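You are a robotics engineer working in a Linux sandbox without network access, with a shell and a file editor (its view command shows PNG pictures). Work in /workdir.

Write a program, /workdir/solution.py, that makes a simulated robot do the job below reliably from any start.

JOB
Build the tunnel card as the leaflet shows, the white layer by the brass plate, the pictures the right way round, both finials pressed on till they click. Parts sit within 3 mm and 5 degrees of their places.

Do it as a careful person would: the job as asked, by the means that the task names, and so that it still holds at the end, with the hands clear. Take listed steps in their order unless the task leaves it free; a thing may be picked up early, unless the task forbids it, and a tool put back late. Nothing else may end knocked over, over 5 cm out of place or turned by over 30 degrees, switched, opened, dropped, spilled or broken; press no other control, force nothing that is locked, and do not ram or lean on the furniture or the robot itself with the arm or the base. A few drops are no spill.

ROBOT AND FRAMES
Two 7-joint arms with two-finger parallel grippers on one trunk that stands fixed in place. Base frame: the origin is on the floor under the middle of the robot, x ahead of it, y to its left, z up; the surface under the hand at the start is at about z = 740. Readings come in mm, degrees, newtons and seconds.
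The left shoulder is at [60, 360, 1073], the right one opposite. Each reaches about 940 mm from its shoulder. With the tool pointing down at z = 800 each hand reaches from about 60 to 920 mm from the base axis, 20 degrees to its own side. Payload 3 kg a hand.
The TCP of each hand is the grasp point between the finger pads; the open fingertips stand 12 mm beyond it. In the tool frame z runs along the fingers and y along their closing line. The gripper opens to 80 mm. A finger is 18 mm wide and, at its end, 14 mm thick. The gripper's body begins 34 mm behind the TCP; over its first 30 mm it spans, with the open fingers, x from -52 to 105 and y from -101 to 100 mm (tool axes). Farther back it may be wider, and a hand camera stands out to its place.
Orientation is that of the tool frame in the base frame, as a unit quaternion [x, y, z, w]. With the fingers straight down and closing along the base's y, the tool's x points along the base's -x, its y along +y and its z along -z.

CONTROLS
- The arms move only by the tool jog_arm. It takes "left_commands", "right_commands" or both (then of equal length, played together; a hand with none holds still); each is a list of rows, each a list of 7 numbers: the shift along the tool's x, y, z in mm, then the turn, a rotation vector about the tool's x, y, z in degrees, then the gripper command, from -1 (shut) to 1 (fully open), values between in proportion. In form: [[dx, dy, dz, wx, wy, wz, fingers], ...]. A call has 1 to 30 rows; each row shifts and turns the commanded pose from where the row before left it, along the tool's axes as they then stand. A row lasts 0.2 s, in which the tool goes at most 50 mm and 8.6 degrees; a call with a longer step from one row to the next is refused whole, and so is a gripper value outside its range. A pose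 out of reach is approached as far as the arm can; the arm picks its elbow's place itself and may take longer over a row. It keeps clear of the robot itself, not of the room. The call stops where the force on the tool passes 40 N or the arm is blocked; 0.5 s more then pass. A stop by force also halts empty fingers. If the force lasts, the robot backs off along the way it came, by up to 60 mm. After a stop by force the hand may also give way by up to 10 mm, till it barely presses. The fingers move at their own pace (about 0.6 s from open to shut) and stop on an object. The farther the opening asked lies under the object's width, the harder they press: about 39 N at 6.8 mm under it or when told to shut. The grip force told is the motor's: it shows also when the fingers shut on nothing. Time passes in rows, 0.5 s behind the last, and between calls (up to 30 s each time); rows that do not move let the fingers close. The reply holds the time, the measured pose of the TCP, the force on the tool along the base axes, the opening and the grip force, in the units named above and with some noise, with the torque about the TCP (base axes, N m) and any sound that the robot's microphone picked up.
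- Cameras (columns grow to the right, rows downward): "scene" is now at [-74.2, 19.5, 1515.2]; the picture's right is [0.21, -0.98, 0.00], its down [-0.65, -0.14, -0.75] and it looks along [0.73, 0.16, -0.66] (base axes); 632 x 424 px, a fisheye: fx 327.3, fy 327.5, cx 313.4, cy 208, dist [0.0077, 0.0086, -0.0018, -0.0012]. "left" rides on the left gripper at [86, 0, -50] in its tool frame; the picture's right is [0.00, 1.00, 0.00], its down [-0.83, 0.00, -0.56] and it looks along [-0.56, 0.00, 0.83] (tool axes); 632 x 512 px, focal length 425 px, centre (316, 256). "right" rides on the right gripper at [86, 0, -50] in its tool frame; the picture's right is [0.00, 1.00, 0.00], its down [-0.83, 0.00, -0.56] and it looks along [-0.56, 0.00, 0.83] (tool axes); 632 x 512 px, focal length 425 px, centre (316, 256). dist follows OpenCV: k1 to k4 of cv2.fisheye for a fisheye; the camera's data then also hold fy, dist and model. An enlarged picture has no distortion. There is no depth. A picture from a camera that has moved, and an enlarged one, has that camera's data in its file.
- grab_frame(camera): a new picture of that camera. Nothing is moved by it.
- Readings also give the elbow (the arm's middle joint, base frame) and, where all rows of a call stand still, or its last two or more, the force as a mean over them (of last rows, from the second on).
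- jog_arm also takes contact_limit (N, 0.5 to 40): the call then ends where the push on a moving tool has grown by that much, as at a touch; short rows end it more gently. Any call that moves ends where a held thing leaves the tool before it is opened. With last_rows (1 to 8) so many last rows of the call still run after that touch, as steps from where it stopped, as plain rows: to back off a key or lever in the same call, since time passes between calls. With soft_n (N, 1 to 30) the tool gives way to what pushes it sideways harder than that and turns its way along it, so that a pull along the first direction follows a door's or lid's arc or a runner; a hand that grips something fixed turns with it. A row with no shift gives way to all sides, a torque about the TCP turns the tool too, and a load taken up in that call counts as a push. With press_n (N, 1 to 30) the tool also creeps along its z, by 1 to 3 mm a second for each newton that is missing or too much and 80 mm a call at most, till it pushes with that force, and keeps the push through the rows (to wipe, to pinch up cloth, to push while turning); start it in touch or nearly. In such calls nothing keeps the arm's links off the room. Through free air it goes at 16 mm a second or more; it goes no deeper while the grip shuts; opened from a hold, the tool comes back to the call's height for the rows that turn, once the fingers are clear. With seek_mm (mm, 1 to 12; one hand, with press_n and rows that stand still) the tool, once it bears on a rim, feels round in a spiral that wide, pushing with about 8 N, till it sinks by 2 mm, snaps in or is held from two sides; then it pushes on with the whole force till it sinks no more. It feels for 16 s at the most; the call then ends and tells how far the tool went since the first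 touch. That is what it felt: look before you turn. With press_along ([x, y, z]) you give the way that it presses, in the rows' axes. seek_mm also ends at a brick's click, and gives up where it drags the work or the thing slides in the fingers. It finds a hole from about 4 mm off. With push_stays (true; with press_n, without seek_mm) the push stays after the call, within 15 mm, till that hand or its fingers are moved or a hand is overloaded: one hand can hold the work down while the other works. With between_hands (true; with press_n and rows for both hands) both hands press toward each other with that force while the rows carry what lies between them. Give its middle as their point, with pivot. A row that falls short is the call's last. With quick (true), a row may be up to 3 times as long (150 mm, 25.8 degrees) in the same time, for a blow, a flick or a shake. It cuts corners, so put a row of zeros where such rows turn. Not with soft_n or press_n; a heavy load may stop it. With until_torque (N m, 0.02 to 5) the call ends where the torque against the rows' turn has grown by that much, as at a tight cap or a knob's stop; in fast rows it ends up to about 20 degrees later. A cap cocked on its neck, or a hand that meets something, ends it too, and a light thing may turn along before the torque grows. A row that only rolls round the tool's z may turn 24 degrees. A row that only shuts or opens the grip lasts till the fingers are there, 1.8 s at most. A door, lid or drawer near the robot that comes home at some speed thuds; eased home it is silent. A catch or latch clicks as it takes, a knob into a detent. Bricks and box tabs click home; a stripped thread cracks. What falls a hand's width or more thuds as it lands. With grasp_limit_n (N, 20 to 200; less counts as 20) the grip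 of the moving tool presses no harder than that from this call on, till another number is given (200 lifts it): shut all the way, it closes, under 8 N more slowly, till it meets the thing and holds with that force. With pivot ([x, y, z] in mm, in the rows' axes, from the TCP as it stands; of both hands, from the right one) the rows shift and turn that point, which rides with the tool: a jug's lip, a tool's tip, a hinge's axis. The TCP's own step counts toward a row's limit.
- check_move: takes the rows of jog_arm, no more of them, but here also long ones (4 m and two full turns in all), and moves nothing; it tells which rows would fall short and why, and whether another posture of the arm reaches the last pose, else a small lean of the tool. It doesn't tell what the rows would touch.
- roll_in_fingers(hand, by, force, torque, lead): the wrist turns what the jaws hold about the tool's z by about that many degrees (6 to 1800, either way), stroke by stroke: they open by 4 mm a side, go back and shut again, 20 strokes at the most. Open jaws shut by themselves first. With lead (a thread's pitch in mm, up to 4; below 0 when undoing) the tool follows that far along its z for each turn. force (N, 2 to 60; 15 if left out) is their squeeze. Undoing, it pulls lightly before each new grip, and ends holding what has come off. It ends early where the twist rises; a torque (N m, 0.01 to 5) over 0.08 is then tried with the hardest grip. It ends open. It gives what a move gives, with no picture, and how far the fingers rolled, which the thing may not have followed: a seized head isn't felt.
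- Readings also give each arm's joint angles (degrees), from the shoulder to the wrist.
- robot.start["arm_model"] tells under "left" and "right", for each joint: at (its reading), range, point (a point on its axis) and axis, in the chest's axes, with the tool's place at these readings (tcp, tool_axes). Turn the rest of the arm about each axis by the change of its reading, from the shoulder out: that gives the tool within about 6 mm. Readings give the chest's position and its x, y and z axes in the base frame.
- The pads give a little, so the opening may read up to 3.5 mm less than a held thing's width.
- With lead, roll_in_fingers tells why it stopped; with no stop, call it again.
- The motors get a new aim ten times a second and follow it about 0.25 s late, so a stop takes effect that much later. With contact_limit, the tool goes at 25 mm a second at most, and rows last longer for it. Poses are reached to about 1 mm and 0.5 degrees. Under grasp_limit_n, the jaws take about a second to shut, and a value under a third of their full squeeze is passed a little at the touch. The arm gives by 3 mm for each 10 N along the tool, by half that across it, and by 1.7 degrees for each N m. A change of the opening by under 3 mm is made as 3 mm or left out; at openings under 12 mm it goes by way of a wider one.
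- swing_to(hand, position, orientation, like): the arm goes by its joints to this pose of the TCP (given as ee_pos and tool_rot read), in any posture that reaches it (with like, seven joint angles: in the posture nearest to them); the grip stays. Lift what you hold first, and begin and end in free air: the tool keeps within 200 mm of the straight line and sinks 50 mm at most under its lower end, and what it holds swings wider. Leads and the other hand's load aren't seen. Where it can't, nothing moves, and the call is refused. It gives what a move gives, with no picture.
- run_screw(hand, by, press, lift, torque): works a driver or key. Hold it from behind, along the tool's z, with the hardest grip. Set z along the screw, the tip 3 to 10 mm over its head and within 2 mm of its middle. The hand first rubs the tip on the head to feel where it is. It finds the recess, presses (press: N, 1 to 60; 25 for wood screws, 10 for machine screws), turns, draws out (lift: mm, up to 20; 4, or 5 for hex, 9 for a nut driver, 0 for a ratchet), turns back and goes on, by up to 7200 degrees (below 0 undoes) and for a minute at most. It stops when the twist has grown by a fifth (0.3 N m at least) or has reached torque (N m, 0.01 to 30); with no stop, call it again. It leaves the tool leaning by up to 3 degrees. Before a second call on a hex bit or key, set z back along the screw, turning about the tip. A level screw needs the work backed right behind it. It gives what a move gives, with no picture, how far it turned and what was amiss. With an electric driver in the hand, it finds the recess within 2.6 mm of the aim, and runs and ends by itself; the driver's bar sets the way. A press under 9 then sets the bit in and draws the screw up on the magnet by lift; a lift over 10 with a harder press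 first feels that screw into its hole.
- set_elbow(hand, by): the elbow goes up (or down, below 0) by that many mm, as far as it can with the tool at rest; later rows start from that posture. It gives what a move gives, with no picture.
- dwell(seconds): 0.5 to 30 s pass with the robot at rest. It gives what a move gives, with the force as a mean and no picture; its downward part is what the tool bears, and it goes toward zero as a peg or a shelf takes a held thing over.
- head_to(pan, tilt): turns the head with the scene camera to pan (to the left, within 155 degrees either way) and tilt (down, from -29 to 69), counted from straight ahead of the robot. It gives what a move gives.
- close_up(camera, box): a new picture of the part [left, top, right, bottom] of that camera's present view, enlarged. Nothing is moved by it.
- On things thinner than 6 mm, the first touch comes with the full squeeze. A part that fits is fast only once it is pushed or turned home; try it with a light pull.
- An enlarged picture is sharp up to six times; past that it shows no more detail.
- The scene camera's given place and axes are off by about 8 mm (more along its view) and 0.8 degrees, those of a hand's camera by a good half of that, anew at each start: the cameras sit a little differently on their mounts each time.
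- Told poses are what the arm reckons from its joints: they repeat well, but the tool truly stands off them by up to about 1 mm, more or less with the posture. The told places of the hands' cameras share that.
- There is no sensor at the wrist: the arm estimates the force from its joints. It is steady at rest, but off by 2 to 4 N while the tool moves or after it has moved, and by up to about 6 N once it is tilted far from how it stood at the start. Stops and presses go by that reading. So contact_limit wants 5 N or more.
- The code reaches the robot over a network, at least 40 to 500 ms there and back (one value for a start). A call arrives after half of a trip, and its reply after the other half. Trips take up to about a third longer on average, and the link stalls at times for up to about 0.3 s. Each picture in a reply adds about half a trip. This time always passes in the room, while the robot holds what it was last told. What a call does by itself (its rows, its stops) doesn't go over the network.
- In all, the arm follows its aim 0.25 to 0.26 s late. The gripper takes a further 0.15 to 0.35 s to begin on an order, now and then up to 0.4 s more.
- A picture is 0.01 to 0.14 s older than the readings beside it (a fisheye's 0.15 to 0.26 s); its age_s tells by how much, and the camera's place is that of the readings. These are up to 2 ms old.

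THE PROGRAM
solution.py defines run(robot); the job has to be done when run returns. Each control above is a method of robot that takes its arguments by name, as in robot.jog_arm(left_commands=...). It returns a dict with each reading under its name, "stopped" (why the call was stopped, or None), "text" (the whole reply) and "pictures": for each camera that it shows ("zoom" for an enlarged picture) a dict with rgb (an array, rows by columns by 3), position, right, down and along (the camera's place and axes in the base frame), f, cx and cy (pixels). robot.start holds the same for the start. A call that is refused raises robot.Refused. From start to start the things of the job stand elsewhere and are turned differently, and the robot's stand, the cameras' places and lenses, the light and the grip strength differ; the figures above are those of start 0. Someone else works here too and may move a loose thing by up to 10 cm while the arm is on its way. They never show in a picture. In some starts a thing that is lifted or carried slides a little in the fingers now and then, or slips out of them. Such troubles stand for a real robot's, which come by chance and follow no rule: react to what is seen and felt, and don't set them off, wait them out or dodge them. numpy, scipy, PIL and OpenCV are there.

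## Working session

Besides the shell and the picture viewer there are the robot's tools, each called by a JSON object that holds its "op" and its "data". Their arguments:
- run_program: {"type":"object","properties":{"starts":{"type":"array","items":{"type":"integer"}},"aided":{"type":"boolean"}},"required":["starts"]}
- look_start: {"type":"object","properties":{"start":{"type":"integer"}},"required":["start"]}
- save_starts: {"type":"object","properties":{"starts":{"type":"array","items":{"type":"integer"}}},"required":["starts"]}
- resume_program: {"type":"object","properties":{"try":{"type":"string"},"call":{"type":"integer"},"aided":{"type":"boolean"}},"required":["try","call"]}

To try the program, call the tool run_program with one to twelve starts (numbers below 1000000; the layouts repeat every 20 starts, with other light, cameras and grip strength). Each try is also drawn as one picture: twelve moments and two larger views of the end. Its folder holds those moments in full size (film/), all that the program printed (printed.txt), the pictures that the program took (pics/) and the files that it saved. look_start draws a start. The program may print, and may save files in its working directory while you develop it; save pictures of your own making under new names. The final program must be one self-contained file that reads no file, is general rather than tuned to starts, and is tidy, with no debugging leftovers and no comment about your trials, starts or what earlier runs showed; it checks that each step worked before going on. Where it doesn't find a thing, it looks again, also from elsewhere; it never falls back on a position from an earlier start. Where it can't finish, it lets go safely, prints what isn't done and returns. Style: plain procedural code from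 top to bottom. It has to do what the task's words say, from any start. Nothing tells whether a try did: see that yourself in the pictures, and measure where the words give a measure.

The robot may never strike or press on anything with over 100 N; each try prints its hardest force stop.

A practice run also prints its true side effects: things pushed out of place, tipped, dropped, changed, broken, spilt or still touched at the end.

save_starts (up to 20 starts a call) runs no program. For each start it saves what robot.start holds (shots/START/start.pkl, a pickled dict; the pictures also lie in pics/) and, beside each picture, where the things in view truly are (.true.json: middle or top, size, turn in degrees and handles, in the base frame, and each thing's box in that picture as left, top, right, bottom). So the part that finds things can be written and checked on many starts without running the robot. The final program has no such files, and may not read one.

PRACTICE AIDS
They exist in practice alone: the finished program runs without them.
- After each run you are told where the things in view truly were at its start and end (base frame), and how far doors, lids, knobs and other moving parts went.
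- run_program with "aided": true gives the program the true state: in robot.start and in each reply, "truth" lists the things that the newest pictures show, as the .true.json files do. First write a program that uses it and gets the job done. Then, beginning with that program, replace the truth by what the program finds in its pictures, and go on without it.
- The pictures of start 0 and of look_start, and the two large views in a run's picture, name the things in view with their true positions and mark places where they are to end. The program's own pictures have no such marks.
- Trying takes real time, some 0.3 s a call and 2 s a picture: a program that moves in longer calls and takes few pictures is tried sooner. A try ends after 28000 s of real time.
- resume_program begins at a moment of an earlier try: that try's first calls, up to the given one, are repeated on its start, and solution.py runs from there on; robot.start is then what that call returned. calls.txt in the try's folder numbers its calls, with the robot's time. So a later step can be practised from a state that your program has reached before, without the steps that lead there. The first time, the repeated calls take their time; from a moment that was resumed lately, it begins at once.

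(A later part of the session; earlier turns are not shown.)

```bash
cd /workdir; cat src/d_find.py
```

```text
# ---------------------------------------------------------------- searching for a part

# Colours against the table's, as logarithms (brightness, red over green, green over blue): mean and spread.
COLOURS = {'plinth': ((-0.35, 0.04, -0.18), (0.35, 0.09, 0.13)), 'bar': ((-0.38, 0.06, -0.16), (0.3, 0.08, 0.12)),
           'side': ((-0.45, 0.11, 0.05), (0.45, 0.08, 0.16)), 'finial': ((-0.55, -0.5, -1.2), (0.6, 0.2, 0.3)),
           'yellow': ((-0.7, 0, 1.5), (0.6, 0.4, 0.65)), 'purple': ((-0.6, 0.22, -1.05), (0.6, 0.2, 0.35)),
           'red': ((-0.95, 1.1, 0.1), (0.7, 0.35, 0.35)), 'blue': ((-0.8, -0.65, -1.15), (0.7, 0.35, 0.4)),
           'green': ((-0.8, -0.85, 0.4), (0.7, 0.35, 0.35)), 'white': ((0.1, -0.19, -0.42), (0.45, 0.1, 0.16))}
BENCH = np.array([(300, -520, TABLE), (930, 460, TABLE + 120)])  # the room in which parts are looked for


def table_colour(views):
    logs = np.log(np.vstack([view['image'][::4, ::4].reshape(-1, 3) for view in views]) + 8)
    warmth = logs[:, 0] - logs[:, 2]
    return np.median(logs[warmth >= np.median(warmth)], axis=0)


def likeness(view, name):
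    """For each pixel, how well it has the part's colour."""
    logs = np.log(view['image'] + 8) - S.table_colour[view['hand']]
    tint = np.dstack([logs.mean(2), logs[..., 0] - logs[..., 1], logs[..., 1] - logs[..., 2]])
    mean, spread = COLOURS.get(kind(name)) or COLOURS[name.split()[0]]
    return np.exp(-0.5 * (((tint - mean) / spread) ** 2).sum(2)).astype(np.float32)


def edge_maps(view):
    """How clear an edge each pixel shows, for eight directions; the edges of known parts are left out."""
    gx, gy = (cv2.Sobel(view['image'], -1, *order) / 4 for order in ((1, 0), (0, 1)))
    level = view['image'].mean(2) + 25
    unknown = np.ones(level.shape, np.uint8)
    if S.pose:
        for a, b in pixels(view, visible_pieces(view, S.pose, [])).astype(int):
            cv2.line(unknown, a, b, 0, 4)
    maps = []
    for angle in np.arange(8) * math.pi / 8:
        c, s = math.cos(angle), math.sin(angle)
        contrast = (norm(gy * c - gx * s, axis=2) - 0.7 * norm(gx * c + gy * s, axis=2)) / level
        maps.append(np.clip((contrast - 0.04) / 0.12, 0, 1) * unknown)
    return np.dstack(maps).astype(np.float32)


def depth_map(view):
    """For each pixel, how far off the nearest known part or hand is."""
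    depth = np.full(view['size'][::-1], 9999, np.float32)
    for pose, boxes in solids() + view['hands']:
        for box in boxes:
            points = apply(pose, corners([box]))
            distances = apply(inv(view['eye']), points)[:, 2]
            if distances.min() > 10:
                covered = cv2.fillConvexPoly(np.zeros(depth.shape, np.uint8), cv2.convexHull(pixels(view, points).astype(np.int32)), 1)
                depth[(covered > 0) & (depth > distances.mean())] = distances.mean()
    return depth


def probes(name):
    """For each octant that an eye may be in, the ends of pieces of the part's edges that it sees."""
    pieces = []
    for signs in itertools.product((-1, 1), repeat=3):
        along = -np.array(signs) / math.sqrt(3)
        eye = frame(centre(name) - 400 * along, Rotation.align_vectors([along], [(0, 0, 1)])[0].as_rotvec(degrees=True))
        seen = visible_pieces({'eye': eye, 'f': 1400, 'centre': 400, 'size': 800, 'hands': []}, {name: np.eye(4)}, [])
        pieces.append(seen[np.linspace(0, len(seen) - 1, 56).astype(int)].reshape(-1, 3))
    return np.array(pieces) - centre(name)


def look_up(view, image, turns, places, points):
    """The sum and count of the image's values under the points of many trial poses.

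    If the image has channels, the points go in pairs, and each pair is looked up in the channel of its direction.
    """
    eye = inv(view['eye']).astype(np.float32)
    d = points.astype(np.float32) @ (eye[:3, :3] @ turns.astype(np.float32)).transpose(0, 2, 1)
    d += apply(eye, places).astype(np.float32)[:, None]
    uv = d[..., :2] * (np.float32(view['f']) / np.maximum(d[..., 2:], 1)) + view['centre'].astype(np.float32)
    channel = 0
    if image.ndim == 3:
        run, uv, d = uv[:, 1::2] - uv[:, 0::2], (uv[:, 1::2] + uv[:, 0::2]) / 2, d[:, 0::2]
        channel = np.rint(np.arctan2(run[..., 1], run[..., 0]) * (8 / math.pi)).astype(int) % 8
    u, v = uv[..., 0].astype(int), uv[..., 1].astype(int)
    shown = (u > 0) & (v > 0) & (u < image.shape[1]) & (v < image.shape[0])
    u, v = u * shown, v * shown
    shown &= d[..., 2] < view['depth'][v, u] + 10
    return (np.atleast_3d(image)[v, u, channel] * shown).sum(1), shown.sum(1)


def mean_over(readings, least):
    """The mean of what look_up read in several views, counting at least so many points."""
    total, count = np.sum(readings, axis=0)
    return total / np.maximum(count, least)


def guesses(name, views, anyhow, hints):
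    """Poses in which the part might be, best first: standing as it was laid out, or lying anyhow.

    Many trial poses are strewn over the bench, most where its colour shows and near the hints.
    Those that lie best on its colour and on edges are varied, in ever smaller steps.
    """
    views = [{**view, 'depth': depth_map(view)} for view in views]
    inside, pieces = skin(name, 32) - centre(name), probes(name)
    box = corners(SHAPES[name]['boxes']) - centre(name)
    box = corners([np.column_stack([box.min(0), box.max(0)]).ravel()])
    radius, enough = norm(box[0]), min(2, len(views))
    colours, edges = [likeness(view, name) for view in views], [edge_maps(view) for view in views]
    colours = [c * (1 - 0.8 * cv2.blur(c, (int(radius) + 20,) * 2)) for c in colours]

    def colour_score(turns, places, points, blur):
        return mean_over([look_up(view, cv2.GaussianBlur(c, (0, 0), blur), turns, places, points)
                          for view, c in zip(views, colours)], len(points) * enough)

    def edge_score(turns, places, reach):
        readings, disc = [], cv2.getStructuringElement(cv2.MORPH_ELLIPSE, (reach * 2 - 1,) * 2)
        for view, e in zip(views, edges):
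            e = cv2.GaussianBlur(cv2.dilate(e, disc), (0, 0), reach / 2)
            e -= 0.7 * cv2.blur(e.mean(2), (25, 25))[..., None]
            octant = (np.einsum('nij,ni->nj', turns, view['eye'][:3, 3] - places) > 0) @ (4, 2, 1)
            readings.append(look_up(view, e, turns, places, pieces[octant]))
        return mean_over(readings, 56 * enough)

    def settle(turns, places):
        """Lifts the trial poses out of the table; a standing part has its known height."""
        lowest = (turns[:, 2] @ box.T).min(1)
        places[:, 2] = np.maximum(places[:, 2], TABLE - lowest) if anyhow else TABLE + STANDS_ON[kind(name)] - lowest
        return places

    n, rng = 90000, S.rng
    places = rng.uniform(*BENCH, (n, 3))
    if not anyhow:
        places = settle(np.eye(3)[None], places)
    weight = colour_score(np.eye(3)[None].repeat(n, 0), places, np.zeros((1, 3)), radius / 4) ** 2 + 1e-9
    places = places[rng.choice(n, n, p=weight / weight.sum())] + rng.normal(size=(n, 3)) * radius / 8
    yaws = rng.uniform(0, 360, n)
    for i, hint in enumerate(hints):
        near = np.arange(i, n // 3, len(hints))
        places[near, :2] = apply(hint, centre(name))[:2] + rng.normal(size=(len(near), 2)) * 45
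        yaws[near] = rng.normal(heading(hint[:, 0]), 5, len(near))
    turns = Rotation.from_euler('z', yaws[:, None], degrees=True).as_matrix()
    if anyhow:
        square = Rotation.create_group('O')[rng.integers(24, size=n)]
        askew = Rotation.from_rotvec(rng.normal(size=(n, 3)) * rng.choice((0, 0.15, 0.6), (n, 1)))
        turns = Rotation.from_euler('z', rng.uniform(0, 7, (n, 1))).as_matrix() @ (square * askew).as_matrix()
        places[:, 2] -= 120 * (rng.random(n) < 0.4)
    places = settle(turns, places)
    best = np.argsort(-colour_score(turns, places, inside[:12], 4) - 0.1 * rng.random(n))[:n // 3]
    turns, places = turns[best], places[best]
    for reach in (8, 6, 5, 4, 3, 2, 2):
        if reach < 8:
            fresh = (np.arange(len(places) * 30) % 30 > 0)[:, None]
            change = rng.normal(size=(len(fresh), 6)) * fresh * reach * rng.uniform(0.3, 1.1, (len(fresh), 1))
            change[:, 3:] *= np.array((anyhow, anyhow, 1)) / max(radius, 30)
            turns = Rotation.from_rotvec(change[:, 3:]).as_matrix() @ turns.repeat(30, 0)
            places = settle(turns, places.repeat(30, 0) + change[:, :3])
        order = np.argsort(-edge_score(turns, places, reach) - 0.7 * colour_score(turns, places, inside, reach / 2))
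        cells = np.rint(np.hstack([places / 12, turns[:, :, 2] * 2, turns[:, :, 0] * 2 * (radius > 20)]))[order]
        order = order[np.sort(np.unique(cells, axis=0, return_index=True)[1])]
        regions = np.rint(places[order, :2] / (radius + 10)) @ (1, 1000)
        rank = np.array([np.sum(regions[:i] == region) for i, region in enumerate(regions[:3000])])
        best = order[:3000][rank < reach * 3][:reach * 45]
        turns, places = turns[best], places[best]
    found = []
    for turn, place in zip(turns, places):
        if all(norm(place - apply(other, centre(name))) > max(radius / 3, 14) for other in found):
            found.append(frame(place, Rotation.from_matrix(turn).as_rotvec(degrees=True)) @ frame(-centre(name)))
    return found


def colour_share(name, pose, views):
    """How well the pictures show the part's colour where it ought to be."""
    points, found = apply(pose, skin(name, 300)), []
    for view in views:
        seen = in_sight(view, points, [(pose, SHAPES[name]['boxes']), *solids(skip=[name])])
        if seen.any():
            found.append(sample(likeness(view, name), pixels(view, points[seen])[None])[0])
    return float(np.concatenate(found).mean()) if found else 0.0


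def best_fit(name, guess, views, sigma, flips):
    """Fits the part near the guess, also turned end for end; returns the best pose and how well the views bear it out."""
    middle, options = frame(centre(name)), []
    for flip in [(0, 0, 0), *flips]:
        pose = guess @ middle @ frame(turn=flip) @ inv(middle)
        motion, share = fit(views, {name: pose}, sigma, pose @ middle)
        as_laid_out = pose[2, 2] + pose[0, 1] * (kind(name) == 'layer')
        options.append((share + 0.02 * as_laid_out, motion @ pose, share))
    _, pose, share = max(options, key=lambda option: option[0])
    return pose, share - max(0, 0.3 - colour_share(name, pose, views))


def candidates(name, views, anyhow, hints=()):
    """Poses of the part that the views bear out, each with its rating, best first."""
    sigma = (3, 3, 3, 3, 3, 3) if anyhow else (4, 4, 1, 1.5 * (kind(name) == 'layer'), 0, 4)
    flips = [(0, 0, 180)] * (kind(name) in ('side', 'layer')) + [(180, 0, 0), (0, 180, 0)] * anyhow
    if kind(name) == 'finial':
        sigma, flips = (2, 2, 3, 9 * anyhow, 9 * anyhow, 0), [(180, 0, 0)]
    twins = [pose for other, pose in S.pose.items() if other != name and kind(other) == kind(name)]
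    free = [pose for pose in guesses(name, views, anyhow, hints) if all(norm(pose[:3, 3] - twin[:3, 3]) > 12 for twin in twins)]
    rated = [best_fit(name, guess, views, sigma, flips) for guess in free[:5]]
    return sorted([(pose, share - 0.02 * rank) for rank, (pose, share) in enumerate(rated)], key=lambda option: -option[1])


def survey():
    """Wide views of the bench by the free hands, from slightly different places each time."""
    views = []
    for hand in [hand for hand in SIGN if not S.held[hand]]:
        fingers(hand, 80)
        for spot in ((540, 150, 0, 62), (720, 150, 0, 62), (700, 170, -45, 50), (620, -40, -70, 50)):
            x, y, yaw, elevation = spot + S.rng.uniform(-1, 1, 4) * (20, 30, 8, 4)
            travel(hand, eye_pose((x, SIGN[hand] * y, TABLE + 30), 450, SIGN[hand] * yaw, elevation))
            views.append(picture(hand))
        S.table_colour[hand] = table_colour(views[-4:])
    return views


def nearer_hand(name):
    """The free hand whose shoulder is nearer to the part."""
    return min(SIGN, key=lambda hand: norm(S.pose[name][:3, 3] - shoulder(hand)) + 1000 * bool(S.held[hand]))


def inspect(name):
    """Measures a loose part closely from two sides; tells whether it is there."""
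    views = look_round(nearer_hand(name), [name], 250, 2)
    pose, upright = S.pose[name], tilt(S.pose[name]) < 8
    if kind(name) == 'finial':
        options = [best_fit(name, pose, views, (4, 4, 4, 15, 15, 0), [(180, 0, 0)]),
                   best_fit(name, frame(apply(pose, centre(name)) - centre(name)), views, (4, 4, 4, 0, 0, 0), [(180, 0, 0)])]
        pose, rating = max(options, key=lambda option: option[1] + 0.1 * (abs(option[0][2, 2]) > 0.99999))
    elif upright:
        pose, rating = best_fit(name, pose, views, (4, 4, 2, 2, 1, 3), [(0, 0, 180)])
    else:
        pose, rating = best_fit(name, pose, views, (4, 4, 4, 4, 4, 4), [(0, 0, 180), (180, 0, 0), (0, 180, 0)])
    shares = [fit([view], {name: pose}, (0.5, 0.5, 0.5, 0.2, 0.2, 0.2), pose)[1] for view in views]
    if max(rating, min(shares) - max(0, 0.3 - colour_share(name, pose, views))) < 0.62:
        return False
    S.pose[name] = pose
    return True


def locate(name):
    """Makes sure where a loose part is; if it is not where it was, searches the bench for it."""
    if name in S.pose and inspect(name):
        return
    if name in S.pose:
        S.last_seen[name] = S.pose.pop(name)
    views = survey()
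    hints = [S.last_seen[name]] if name in S.last_seen else []
    options = candidates(name, views, False, hints + kin(name)) + candidates(name, views, True, hints)
    tried = []
    for pose, rating in sorted(options, key=lambda option: -option[1]):
        if rating > 0.55 and len(tried) < 4 and all(norm(untwist(inv(pose) @ other)) > 12 for other in tried):
            tried.append(pose)
            S.pose[name] = pose
            if inspect(name):
                return
            del S.pose[name]
    raise Setback(f'the {name} was not found')


def kin(name):
    """The poses of the other loose parts of the same kind; such parts are laid out side by side."""
    return [pose for other, pose in S.pose.items() if kind(other) == kind(name) and other not in [name, *S.built]]
```

```bash
cd /workdir; cat src/e_job.py
```

```text
# ---------------------------------------------------------------- the plinth and the cameras

def calibrate(hand):
    """Finds how the hand's camera really sits, from views of the plinth from several sides."""
    sightings, outward = [], heading(S.pose['plinth'][:3, 3] - shoulder(hand))
    park(OTHER[hand])
    for turn, steep, distance in ((-75, 54, 200), (-30, 42, 330), (30, 66, 190), (75, 54, 300)):
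        cross_over(hand, viewpoint(hand, ['plinth'], distance,
                                   lambda yaw, elevation: abs(yaw - outward - turn) / 8 + abs(elevation - steep) / 8))
        view = picture(hand, outline(['plinth']) * 1.3 - 0.3 * S.pose['plinth'][:3, 3])
        motion, share = fit([view], {'plinth': S.pose['plinth']}, (9, 9, 5, 0.5, 0.5, 3), S.pose['plinth'])
        if share < 0.7:
            raise Setback('the plinth is not where it was')
        seen = motion @ S.pose['plinth']
        pieces = visible_pieces(view, {'plinth': seen}, solids(skip=['plinth']))
        sightings.append((view, apply(inv(seen), pieces.mean(1)), *nearest_edges(view, pieces, 3)))

    def plinth_at(x):
        return frame((*seen[:2, 3] + x[:2], TABLE + 20), (0, 0, heading(seen[:2, 0]) + x[2]))

    def residuals(x):
        """x: the plinth's place, the mount's error, and a small error of the arm in each view."""
        out = [x[3:9] / (5, 5, 5, 0.6, 0.6, 0.6)]
        for (view, model, points, normals, weights), wobble in zip(sightings, x[9:].reshape(-1, 6)):
            uv = pixels({**view, 'eye': view['told'] @ twist(x[3:9] + wobble)}, apply(plinth_at(x), model))
            out += [((uv - points) * normals).sum(1) * np.sqrt(weights) / 0.5, wobble / (0.3, 0.3, 0.3, 0.06, 0.06, 0.06)]
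        return np.concatenate(out)

    x = least_squares(residuals, np.zeros(9 + 6 * len(sightings))).x
    x = least_squares(residuals, x, loss='soft_l1').x
    if np.abs(x[9:].reshape(-1, 6)[:, :3]).max() > 1.5:
        raise Setback('the views of the plinth disagree')
    S.mount_error[hand], S.pose['plinth'] = twist(x[3:9]), plinth_at(x)
    return [{**view, 'eye': view['told'] @ S.mount_error[hand]} for view, *_ in sightings]


def face_the_plate(views):
    """Turns the plinth's frame so that the brass plate is on its -y face."""
    evidence = []
    for view, y in itertools.product(views, (-52, 52)):
        eye = apply(inv(S.pose['plinth']), view['eye'][:3, 3])
        spots = apply(S.pose['plinth'], [(x, y, -9) for x in (-12, -4, 4, 12, -45, -35, 35, 45)])
        if eye[1] / y > 1.8 and in_sight(view, spots, solids()).all():
            red = sample(view['image'], pixels(view, spots)[None])[0, :, 0]
            shines = np.median(red[:4]) / np.median(red[4:])
            evidence.append(np.clip(shines - 1.4, -0.4, 0.8) * np.sign(y))
    if abs(sum(evidence)) < 0.25:
        raise Setback('the brass plate was not made out')
    if sum(evidence) > 0:
        S.pose['plinth'] = S.pose['plinth'] @ frame(turn=(0, 0, 180))


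def take_stock():
    """Finds the plinth, sets the cameras right by it, and notes roughly where the other parts are."""
    S.pose, views = {}, survey()
    found = [option for view in views[0::4] + views[1::4] for option in candidates('plinth', [view], False)[:1]]
    S.pose['plinth'] = max(found, key=lambda option: option[1])[0]
    S.back = S.pose['plinth'][0, 3] + 130
    face_the_plate(calibrate('left') + calibrate('right'))
    views = [{**view, 'eye': view['told'] @ S.mount_error[view['hand']]} for view in views]
    for name in list(PLACES)[1:]:
        for pose, rating in candidates(name, views, False, kin(name))[:1]:
            if rating > 0.7:
                S.pose[name] = pose
    S.back = max(S.back, outline([name for name in S.pose if kind(name) != 'finial'])[:, 0].max() + 30)
    S.built = ['plinth']


# ---------------------------------------------------------------- the card

def goals(name):
    """The poses that are right for the part on the card."""
    turns = {'bar': (0, 180), 'finial': range(0, 360, 30)}.get(kind(name), (0,))
    return [S.pose['plinth'] @ PLACES[name] @ frame(turn=(0, 0, turn)) for turn in turns]


def misfit(name):
    """How the part stands off its place: sideways, upward, and by angle."""
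    d = min((untwist(inv(goal) @ S.pose[name]) for goal in goals(name)), key=norm)
    return norm(d[:2]), d[2], norm(d[3:]) * (kind(name) != 'finial') + tilt(S.pose[name]) / 3 * (kind(name) == 'finial')


def in_place(name):
    aside, up, angle = misfit(name)
    return aside < 2.2 and abs(up) < 1.8 and angle < 2.2


def settle_card(plinth):
    """Notes the plinth's pose, and that of the parts on it."""
    S.pose['plinth'] = plinth
    S.pose.update({name: goals(name)[0] for name in S.built})


def anchored(view):
    """The view, with its eye shifted so that it shows the card where that is known to be."""
    card = {name: S.pose[name] for name in S.built}
    motion, share = fit([view], card, (2, 2, 1.2, 0.15, 0.15, 1), S.pose['plinth'])
    if share < 0.6:
        raise Setback('the card does not look as it should')
    return {**view, 'eye': inv(motion) @ view['eye']}


def find_card():
    """Measures the plinth anew, and searches for it if it has been moved; returns the close views."""
    was = S.pose['plinth']
    for attempt in range(2):
        views = look_round(nearer_hand('plinth'), S.built, 320, 3)
        if measure(views, S.built, (5, 5, 0.4, 0, 0, 3), least=0.7) or measure(views, ['plinth'], (5, 5, 0.4, 0, 0, 3)):
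            settle_card(S.pose['plinth'])
            return views
        if attempt == 0:
            for name in S.built:
                del S.pose[name]
            found = candidates('plinth', survey(), False, [was])
            plinth = found[0][0] if found else was
            settle_card(plinth @ frame(turn=(0, 0, 180 * (plinth[:2, 0] @ was[:2, 0] < 0))))
    settle_card(was)
    raise Setback('the card was not found')


def audit():
    """Looks the card over; a part that is not seen in its place no longer counts as built."""
    views = [anchored(view) for view in find_card()]
    for name in S.built[1:]:
        if measure(views, [name], (1, 1, 2, 1, 1, 1), least=0.5) and in_place(name):
            S.pose[name] = goals(name)[0]
        else:
            S.built.remove(name)


# ---------------------------------------------------------------- taking and placing

#            opening, width when held, how far the part goes in
HANDLING = {'side': (30, 11, 11), 'layer': (30, 3, 84), 'bar': (40, 20, 14), 'finial': (28, 16, 9)}


def grips(name):
    """The ways to hold the part: the tool's pose in the part's frame, and a cost."""
    if kind(name) == 'side':
        return [(down((0, 0, -6), yaw, pitch), abs(pitch) / 5) for yaw in (90, -90) for pitch in (0, 10, -10, 20, -20, 30, -30)]
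    if kind(name) == 'layer':
        return [(down((0, 0, -3 + abs(pitch) / 6), yaw, pitch), abs(pitch) / 4) for yaw in (0, 180) for pitch in (0, 15, -15)]
    if kind(name) == 'bar':
        return [(down((x, 0, 4), yaw, pitch), abs(x) / 10 + abs(pitch) / 4)
                for yaw in (0, 180) for x in (0, 20, -20) for pitch in (0, 15, -15)]
    return [(down((0, 0, -1), yaw), 0) for yaw in range(0, 360, 15)]


def best_goal(hand, name, grip):
    """The goal that is easiest to reach with this grip, and its cost."""
    def cost(goal):
        at = goal @ grip
        return max(strain(hand, at), strain(hand, raised(at, 110))) + max(0, at[0, 0]) * max(0, at[0, 3] - 700) / 30
    goal = min(goals(name), key=cost)
    return goal, cost(goal)


def plan(name):
    """Chooses the hand and the grip that suit both the part's present place and its goal."""
    opening, others, options = HANDLING[kind(name)][0], solids(skip=[name]), []
    leans = (0, 3, -3, 5, -5, 7, -7) if kind(name) == 'layer' else (0,)
    for hand, (grip, cost), lean in itertools.product(SIGN, grips(name), leans):
        at = leaning(name, lean) @ grip
        cost += abs(lean) * 1.5 + 3 * S.parked[hand] + max(0, at[0, 0]) * max(0, at[0, 3] - 700) / 30
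        cost += max(strain(hand, at), strain(hand, frame(-30 * at[:3, 2]) @ at)) + best_goal(hand, name, grip)[1]
        options.append((cost, hand, grip, lean))
    options.sort(key=lambda option: option[0])
    cost, hand, grip, lean = min(options[:30], key=lambda o: o[0] + 20 * clash(leaning(name, o[3]) @ o[2], opening, others))
    return hand, grip, lean


def leaning(name, lean):
    """The part's pose; for a layer in its slot, as it stands once the jaws have given it this lean about its foot."""
    pose = S.pose[name]
    if kind(name) != 'layer' or tilt(pose) > 8:
        return pose
    return frame(apply(pose, (0, 0, -84)), (0, 0, heading(pose[:2, 0]))) @ frame(turn=(lean, 0, 0)) @ frame((0, 0, 84))


def check_grip(hand):
    name = S.held[hand]
    if abs(width(hand) - HANDLING[kind(name)][1] + 1) > 2.2:
        raise Setback(f'the {name} does not sit in the fingers')


def take(hand, name, grip, lean):
    fingers(hand, HANDLING[kind(name)][0])
    travel(hand, leaning(name, lean) @ grip @ frame((0, 0, -40)))
    sigma = (1.5, 1.5, 1.5, 0, 0, 0) if kind(name) == 'finial' else (1.5, 1.5, 0.7, 0.7, 0.3, 0.7)
    if not measure([picture(hand, outline([name]))], [name], sigma, least=0.5):
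        raise Setback(f'the {name} is not where it was')
    part = leaning(name, lean)
    move(hand, [part @ grip @ frame((0, 0, -22))])
    move(hand, [part @ grip], 5, contact_limit=8)
    fingers(hand, 0)
    S.held[hand], S.hold[hand] = name, inv(grip)
    check_grip(hand)
    move(hand, [frame(25 * part[:3, 2]) @ tool(hand)], 8)


def post_watcher(hand, name):
    """Brings the free hand's camera round to where it shows the held part's face and the card."""
    face = heading(S.pose[name][:, 0 if kind(name) == 'side' else 1])
    weight = 6 if kind(name) in ('side', 'layer') else 0
    cross_over(hand, viewpoint(hand, [name, name, 'plinth'], 370,
                               lambda yaw, elevation: weight * math.sin(math.radians(yaw - face)) ** 2 + elevation / 10))


def both_views(hand, name):
    """Views of the card and the part by both hands; the card's pose is corrected by the working hand's."""
    points = outline(S.built + [name])
    own = picture(hand, points)
    if not measure([own], S.built, (2, 2, 0.4, 0.1, 0.1, 1.5), least=0.65):
        raise Setback('the card does not look as it should')
    return [own, anchored(picture(OTHER[hand], points))]


def watch(hand, name, doubt):
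    """Measures the card, and how the part sits in the fingers."""
    check_grip(hand)
    sigma = np.multiply((1, 0.3, 1, 0.3, 1.2, 0.3), doubt)
    if not measure(both_views(hand, name), [name], sigma, tool(hand), least=0.55):
        raise Setback(f'the {name} does not sit in the fingers as it should')
    S.hold[hand] = inv(tool(hand)) @ S.pose[name]


def press_till_click(hand):
    for force in (20, 30):
        if not S.clicked:
            jog(hand, np.zeros((12, 6)), press_n=force, press_along=(-tool(hand)[2, :3]).tolist())


def put(hand, name):
    """Sets the held part in its place, with the other hand's camera looking on."""
    opening, held, depth = HANDLING[kind(name)]
    on_card = inv(S.pose['plinth']) @ best_goal(hand, name, inv(S.hold[hand]))[0]
    on_card = frame((*S.rng.normal(size=2) * min(0.2 * S.setbacks, 0.6), 0)) @ on_card

    def aim(height):
        return raised(S.pose['plinth'] @ on_card, height) @ inv(S.hold[hand])

    travel(hand, aim(depth + 25))
    post_watcher(OTHER[hand], name)
    watch(hand, name, 4)
    move(hand, [aim(depth + 25), aim(depth + 5)], 8)
    for _ in range(3):
        watch(hand, name, 1.5)
        foot = (0, 0, -depth)
        if norm((apply(S.pose[name], foot) - apply(aim(0) @ S.hold[hand], foot))[:2]) < 0.8:
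            break
        move(hand, [aim(depth + 5)], 4)
    S.clicked, end = False, -1
    if kind(name) == 'layer':  # the fingers have to stay above the layers beside it
        end = 1.5 - apply(inv(S.hold[hand]), corners(hand_boxes(opening)[:2]))[:, 2].min()
    follow(hand, [aim(depth + 3), aim(end)], 4 if kind(name) == 'layer' else 2, contact_limit=7)
    if kind(name) == 'finial' and tool(hand)[2, 3] < aim(depth - 2.5)[2, 3]:
        press_till_click(hand)
    elif tool(hand)[2, 3] > aim(end + 3)[2, 3]:
        raise Setback(f'the {name} did not go in')
    watch(hand, name, 1.5)
    if misfit(name)[0] > 3.5 or misfit(name)[2] > 3:
        raise Setback(f'the {name} went in askew')
    fingers(hand, held + 10)
    S.held[hand] = None
    move(hand, [raised(tool(hand), 70)], 20)
    S.pose[name] = S.pose['plinth'] @ on_card
    if not measure(both_views(hand, name), [name], (1, 1, 4, 0.7, 1.5, 0.7), least=0.55) or not in_place(name):
        raise Setback(f'the {name} is not seen in its place')
    if kind(name) == 'finial' and not S.clicked:
        raise Setback(f'the {name} did not click')


def press_home(name):
    """Pushes a part that stands proud down with the shut fingers."""
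    top = apply(S.pose[name], (0, 0, 14 * (kind(name) == 'side')))
    options = [(hand, down(top + (0, 0, 13), yaw)) for hand in SIGN for yaw in range(-90, 91, 30)]
    hand, touch = min(options, key=lambda option: strain(*option) + S.parked[option[0]] + abs(option[1][1, 0]))
    fingers(hand, 0)
    travel(hand, raised(touch, 12))
    follow(hand, [raised(touch, -misfit(name)[1] - 2)], 2, contact_limit=9)
    if kind(name) == 'finial':
        S.clicked = False
        press_till_click(hand)
    move(hand, [raised(touch, 40)], 15)
    if not inspect(name) or not in_place(name):
        raise Setback(f'the {name} does not go home')


def build_in(name):
    """Brings one part into its place, from wherever it now is."""
    if name not in S.held.values():
        locate(name)
        aside, up, angle = misfit(name)
        if in_place(name) and kind(name) != 'finial':
            return
        if aside < 3 and angle < 4 and up < 12 and S.setbacks < 3:
            return press_home(name)
        hand, grip, lean = plan(name)
        take(hand, name, grip, lean)
    put('left' if S.held['left'] == name else 'right', name)


def recover():
    """Frees the hands of whatever they no longer hold properly."""
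    for hand, name in S.held.items():
        if name and abs(width(hand) - HANDLING[kind(name)][1] + 1) > 2.2:
            S.last_seen[name], S.held[hand] = S.pose.pop(name), None
            fingers(hand, width(hand) + 14)


def run(robot):
    S.robot, S.reply, S.rng = robot, robot.start, np.random.default_rng(0)
    S.grip, S.mount_error = {hand: 1.0 for hand in SIGN}, {hand: np.eye(4) for hand in SIGN}
    S.parked, S.held = {hand: False for hand in SIGN}, {hand: None for hand in SIGN}
    S.hold, S.pose, S.last_seen, S.table_colour, S.built = {}, {}, {}, {}, []
    S.clicked, S.setbacks = False, 0
    work()


def work():
    checked = True
    while S.setbacks < 6 and (len(S.built) < len(PLACES) or not checked):
        try:
            recover()
            if not S.built:
                take_stock()
            elif not checked:
                audit()
                checked = True
                continue
            else:
                name = next(name for name in PLACES if name not in S.built)
                build_in(name)
                S.built.append(name)
                settle_card(S.pose['plinth'])
                checked = len(S.built) < len(PLACES)
            S.setbacks = 0
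        except (Setback, S.robot.Refused) as trouble:
            print('Setback:', trouble)
            S.setbacks, checked = S.setbacks + 1, not S.built
    for hand in SIGN:
        park(hand)
    print('Not done:', [name for name in PLACES if name not in S.built])
```

```bash
cd /workdir; cat src/z_dev.py; cat off.py; cat t14.py; cat sub.py; cat show.py; cat t12.py; ls runs | tail -30
```

```text
# ======== development hooks
import pickle, time, traceback, sys
np.set_printoptions(precision=2, suppress=True, linewidth=200)
_print = print
def print(*a, **k):
    if 'file' in k: return _print(*a, **k)
    with open('log.txt', 'a') as f: _print(*a, file=f)
    if str(a[0]).startswith(('Setback', 'Not done')): _print(*[str(x)[:130] for x in a], 'c', D.calls)
D = types.SimpleNamespace(n=0, truth={}, last=[], t0=time.time(), calls=0, quiet=False)
class Spy:
    def __init__(s, r): s.r = r; s.start = r.start; s.Refused = r.Refused; s.note(r.start)
    def note(s, out):
        if out.get('truth') is not None:
            D.last = out['truth'] if isinstance(out['truth'], list) else out['truth'].get('things', [])
        for line in out.get('text', '').split('\n'):
            if 'heard' in line.lower(): print('    [heard]', line, 'c', D.calls)
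        if out.get('stopped'): print('    [stopped]', out['stopped'][:150], 't', out.get('t'), 'c', D.calls)
    def __getattr__(s, k):
        f = getattr(s.r, k)
        def g(**kw):
            out = f(**kw); D.calls += 1; s.note(out); return out
        return g
def truth_pose(t):
    n = t['name']; up = 10 if 'plinth' in n else 42.3 if 'side' in n else 42 if 'layer' in n else 3.5 if 'bar' in n else 7.8
    return frame(np.add(t['centre'], (0, 0, up)), (0, 0, t['yaw']))
def mine(t):
    n = t['name']
    return 'plinth' if 'plinth' in n else 'side' if 'grooved' in n else 'finial' if 'finial' in n else 'top bar' if n == 'top bar' else n.split()[0] + ' layer' if n.endswith(' layer') else None
def from_truth(): pass
_picture, _fit, _run, _jog = picture, fit, run, jog
def jog(hand, rows, **o):
    why = _jog(hand, rows, **o)
    print(hand, D.calls, len(rows), untwist(tool(hand)).round(1), np.round(S.reply[hand + '_joint angles']), round(arm_state(hand, tool(hand))[0]), np.array(S.reply[hand + '_contact_force']), width(hand), why, file=open('jog.txt', 'a'))
    return why
def picture(hand, points=None):
    v = _picture(hand, points); D.n += 1; v['n'] = D.n; v['truth'] = list(D.last)
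    pickle.dump({**v, 'image': cv2.imencode('.jpg', np.clip(v['image'] + .5, 0, 255).astype(np.uint8)[:, :, ::-1], [cv2.IMWRITE_JPEG_QUALITY, 97, cv2.IMWRITE_JPEG_SAMPLING_FACTOR, cv2.IMWRITE_JPEG_SAMPLING_FACTOR_444])[1], 'poses': dict(S.pose), 'table_colour': dict(S.table_colour), 'built': list(S.built)}, open(f'v{D.n:03d}.pkl', 'wb'))
    return v
def versus(name, pose, views):
    c = apply(pose, centre(name) + (0, 0, 0)); near = [t for v in views for t in v['truth'] if mine(t) and mine(t) in name]
    if not near: return ''
    t = min(near, key=lambda t: norm(c - t['centre']))
    return f"vs {(c - t['centre']).round(1)} tilt {tilt(pose):.0f}/{t['tilt']} yaw {heading(pose[:, 0]):.0f}/{t['yaw']:.0f}"
def fit(views, poses, sigma, about):
    motion, share = _fit(views, poses, sigma, about)
    if D.quiet: return motion, share
    new = {n: motion @ p for n, p in poses.items()}; first = list(poses)[0]; counts = []
    for view in views:
        im = cv2.imread(f"o{view['n']:03d}.jpg") if len(poses) == 1 and first != 'plinth' and first in S.held.values() else None
        if im is None: im = np.clip(view['image'], 0, 255).astype(np.uint8)[:, :, ::-1].copy()
        pieces = visible_pieces(view, new, solids(skip=poses)); counts.append(len(pieces))
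        if len(pieces):
            pts, nn, w = nearest_edges(view, pieces, 3); uv = pixels(view, pieces).mean(1); ok = (w > 0) & (abs(((pts - uv) * nn).sum(1)) < 1.5)
            for p, o in zip(uv, ok): cv2.circle(im, (int(p[0]), int(p[1])), 2, (0, 255, 0) if o else (255, 0, 255), -1)
        cv2.imwrite(f"o{view['n']:03d}.jpg", im)
    print(f"    v{[v['n'] for v in views]} {first}{'+' * (len(poses) - 1)} {share:.2f}/{counts} d", untwist(inv(about) @ motion @ about).round(1), versus(first, new[first], views))
    return motion, share
_candidates = candidates
def candidates(name, views, anyhow, hints=()):
    D.quiet = True; out = _candidates(name, views, anyhow, hints); D.quiet = False
    print('  cand', name, anyhow, [v['n'] for v in views], *[f'| {r:.2f} {versus(name, p, views)}' for p, r in out[:3]])
    return out
def brief(x):
    if isinstance(x, np.ndarray) and x.shape == (4, 4): return str(untwist(x).round(1))
    if isinstance(x, (list, tuple)): return '(' + ' '.join(brief(y) for y in x[:6]) + ')'
    return f"v{x['n']}" if isinstance(x, dict) else f'{x:.2f}' if isinstance(x, float) else str(x)
def traced(n, before=True):
    f = globals()[n]
    def g(*a, **k):
        if before:
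            print(' ', n, brief(a), 'c', D.calls, 't', S.reply['t'])
            if n in ('build_in', 'audit'): pickle.dump({k: v for k, v in vars(S).items() if k not in ('robot', 'reply')}, open(f's{D.calls:04d}.pkl', 'wb'))
        out = f(*a, **k)
        if not before: print('   ', n, brief(a), '->', brief(out))
        return out
    globals()[n] = g
for n in ('build_in', 'audit', 'put', 'take', 'press_home', 'take_stock', 'survey', 'press_till_click', 'hand_over', 'set_down', 'drag_to_edge', 'turn_over'):
    if n in globals(): traced(n)
for n in ('plan', 'inspect', 'misfit', 'colour_share_'):
    if n in globals(): traced(n, False)
def resumed(robot, state):
    vars(S).update(pickle.load(open(state, 'rb')))
    robot.start = dict(robot.start); robot.start.setdefault('arm_model', pickle.load(open('/workdir/shots/0/start.pkl', 'rb'))['arm_model'])
    S.robot, S.reply = robot, robot.start; D.calls = int(state[-8:-4])
def run(robot):
    try: _run(Spy(robot))
    except Exception: traceback.print_exc(file=sys.stdout)
    _print('end t', S.reply['t'], 'real', round(time.time() - D.t0), 'calls', D.calls)
import pickle,importlib,sys,numpy as np,cv2
import solution as s
from solution import *
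np.set_printoptions(precision=2,suppress=True,linewidth=200)
def V(run,n):
    import glob
    v=pickle.load(open(glob.glob(f'/workdir/runs/{run:03d}_*/v{n:03d}.pkl')[0],'rb'));v['image']=v['image'].astype(np.float32);S.pose=dict(v['poses']);return v
def overlay(v,poses):
    im=np.clip(v['image'],0,255).astype(np.uint8)[:,:,::-1].copy();pieces=visible_pieces(v,poses,solids(skip=poses))
    if len(pieces):
        pts,nn,w=nearest_edges(v,pieces,3);uv=pixels(v,pieces).mean(1);ok=(w>0)&(abs(((pts-uv)*nn).sum(1))<1.5)
        for p,o in zip(uv,ok): cv2.circle(im,(int(p[0]),int(p[1])),2,(0,255,0) if o else (255,0,255),-1)
    return im
import glob,time
def load(d,n):
    v=pickle.load(open(f'{d}/v{n:03d}.pkl','rb'))
    if v['image'].ndim<3:v['image']=cv2.imdecode(v['image'],1)[:,:,::-1].copy()
    v['image']=v['image'].astype(np.float32);v.setdefault('size',np.array(v['image'].shape[1::-1]));v.setdefault('hands',[v.get('fingers')]);return v
def calibrated(d,ns):
    cal={}
    for n in range(13,40):
        try:v=load(d,n)
        except: break
        cal[v['hand']]=inv(v['told'])@v['eye']
    vs=[load(d,n) for n in ns]
    for v in vs:v['eye']=v['told']@cal[v['hand']]
    return vs
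exec(open('/workdir/src/z_dev.py').read().split('def truth_pose')[1].split('def from_truth')[0].join(['def truth_pose','']))
def truths(ts):
    P={}
    for t in ts:
        n=mine(t)
        if n in('side','finial'):n=('second ' if 'first '+n in P else 'first ')+n
        if n:P[n]=truth_pose(t)
    return P
def surveyed(k):
    d=glob.glob(f'/workdir/runs/01[23]_start{k}')[0];cal,pl,ts=pickle.load(open(d+'/cal.pkl','rb'))
    vs=[load(d,n) for n in range(1,17)]
    for v in vs:v['eye']=v['told']@cal[v['hand']]
    return vs,truths(ts),pl
KS=[k for k in range(20,40) if k!=30]
S.rng=np.random.default_rng(0)
from off import *
out=[]
for name in ('yellow layer','white layer'):
  for sgn in(-1,1):
    best=[]
    for d in glob.glob('runs/011_start6')+glob.glob('runs/011_start13')+glob.glob('runs/009*')+glob.glob('runs/011_start8'):
        for f in sorted(glob.glob(d+'/v*.pkl'))[20:]:
            v=load(d,int(f[-7:-4]));S.pose=v['poses']
            if name not in S.pose: continue
            T=S.pose[name];e=apply(inv(T),v['eye'][:3,3])-(0,0,-42)
            if e[1]*sgn<=0: continue
            g=np.stack(np.meshgrid(np.linspace(-58,58,12),[sgn*1.6],np.linspace(-80,-2,8)),-1).reshape(-1,3)
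            vis=in_sight(v,apply(T,g),solids(skip=[name])).mean()
            best.append((vis**2*abs(e[1])/norm(e)**2*v['f'],f))
    f=max(best)[1];v=load(f[:-9],int(f[-7:-4]));T=v['poses'][name]
    X,Z=np.meshgrid(np.arange(-66,66,.25),np.arange(6,-90,-.25));P=np.stack([X,X*0+sgn*1.5,Z],-1)
    out.append(sample(v['image'],pixels(v,apply(T,P))).astype(np.uint8)[:,:,::-1]);print(name,sgn,f)
cv2.imwrite('v/m.png',np.vstack([np.hstack(out[:2]),np.hstack(out[2:])]))
def sub(p,*pairs):
    p='/workdir/src/'+p;s=open(p).read()
    for a,b in pairs:
        assert a in s,a
        s=s.replace(a,b)
    open(p,'w').write(s)
def between(p,a,b,new):
    p='/workdir/src/'+p;s=open(p).read();i=s.index(a);j=s.index(b,i+1) if b else len(s)
    open(p,'w').write(s[:i]+new+s[j:])
import sys,pickle,cv2,numpy as np,glob
# show.py cols scale run:n run:n ...
cols=int(sys.argv[1]);sc=float(sys.argv[2]);ims=[]
for a in sys.argv[3:]:
    r,ns=a.split(':')
    for n in ns.split(','):
        d=glob.glob(f'runs/{r}')[0];o=glob.glob(f'{d}/o{int(n):03d}.jpg')
        im=cv2.imread(o[0]) if o else (lambda i: cv2.imdecode(i,1) if i.ndim<3 else i[:,:,::-1])(pickle.load(open(f'{d}/v{int(n):03d}.pkl','rb'))['image'])
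        im=cv2.resize(im[::-1,::-1].copy(),(int(632*sc),int(512*sc)),interpolation=cv2.INTER_AREA);cv2.putText(im,f'{r} {n}',(4,16),0,0.5,(0,255,255),1);ims.append(im)
while len(ims)%cols: ims.append(0*ims[0])
cv2.imwrite('v/m.png',np.vstack([np.hstack(ims[i:i+cols]) for i in range(0,len(ims),cols)]))
from off import *
import sys
names=sys.argv[1].split(',');ks=[int(k) for k in sys.argv[2].split(',')]
for k in ks:
    vs,P,pl=surveyed(k);vs=vs[:8];S.table_colour={h:table_colour([v for v in vs if v['hand']==h]) for h in SIGN}
    order=['plinth','red layer','green layer','yellow layer','blue layer','purple layer','white layer','top bar','first side','second side','first finial','second finial']
    S.pose={m:P[m] for m in order if m not in names and order.index(m)<order.index(names[0])}
    for n in names:
        t=time.time();g=candidates(n,vs,False,[p for m,p in S.pose.items() if kind(m)==kind(n)!='finial']);out=[]
        for T,sh in g[:3]:
            e=min((norm(apply(T,centre(n))-apply(Q,centre(n))),abs(wrap(heading(T[:2,0])-heading(Q[:2,0]))) if kind(n)!='finial' else tilt(T)) for m,Q in P.items() if SHAPES[m] is SHAPES[n] or kind(m)==kind(n)=='side')
            out.append('%.2f:%d,%d'%(sh,*e))
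        if g:S.pose[n]=g[0][0]
        print(k,n.ljust(13),'%.0fs'%(time.time()-t),*out,flush=True)
009_start0
010_start0
011_start12
011_start13
011_start6
011_start8
012_start20
012_start21
012_start22
012_start23
012_start24
012_start25
012_start26
012_start27
012_start28
012_start29
013_start30
013_start31
013_start32
013_start33
013_start34
013_start35
013_start36
013_start37
013_start38
013_start39
014_start12
014_start41
014_start47
014_start50
```

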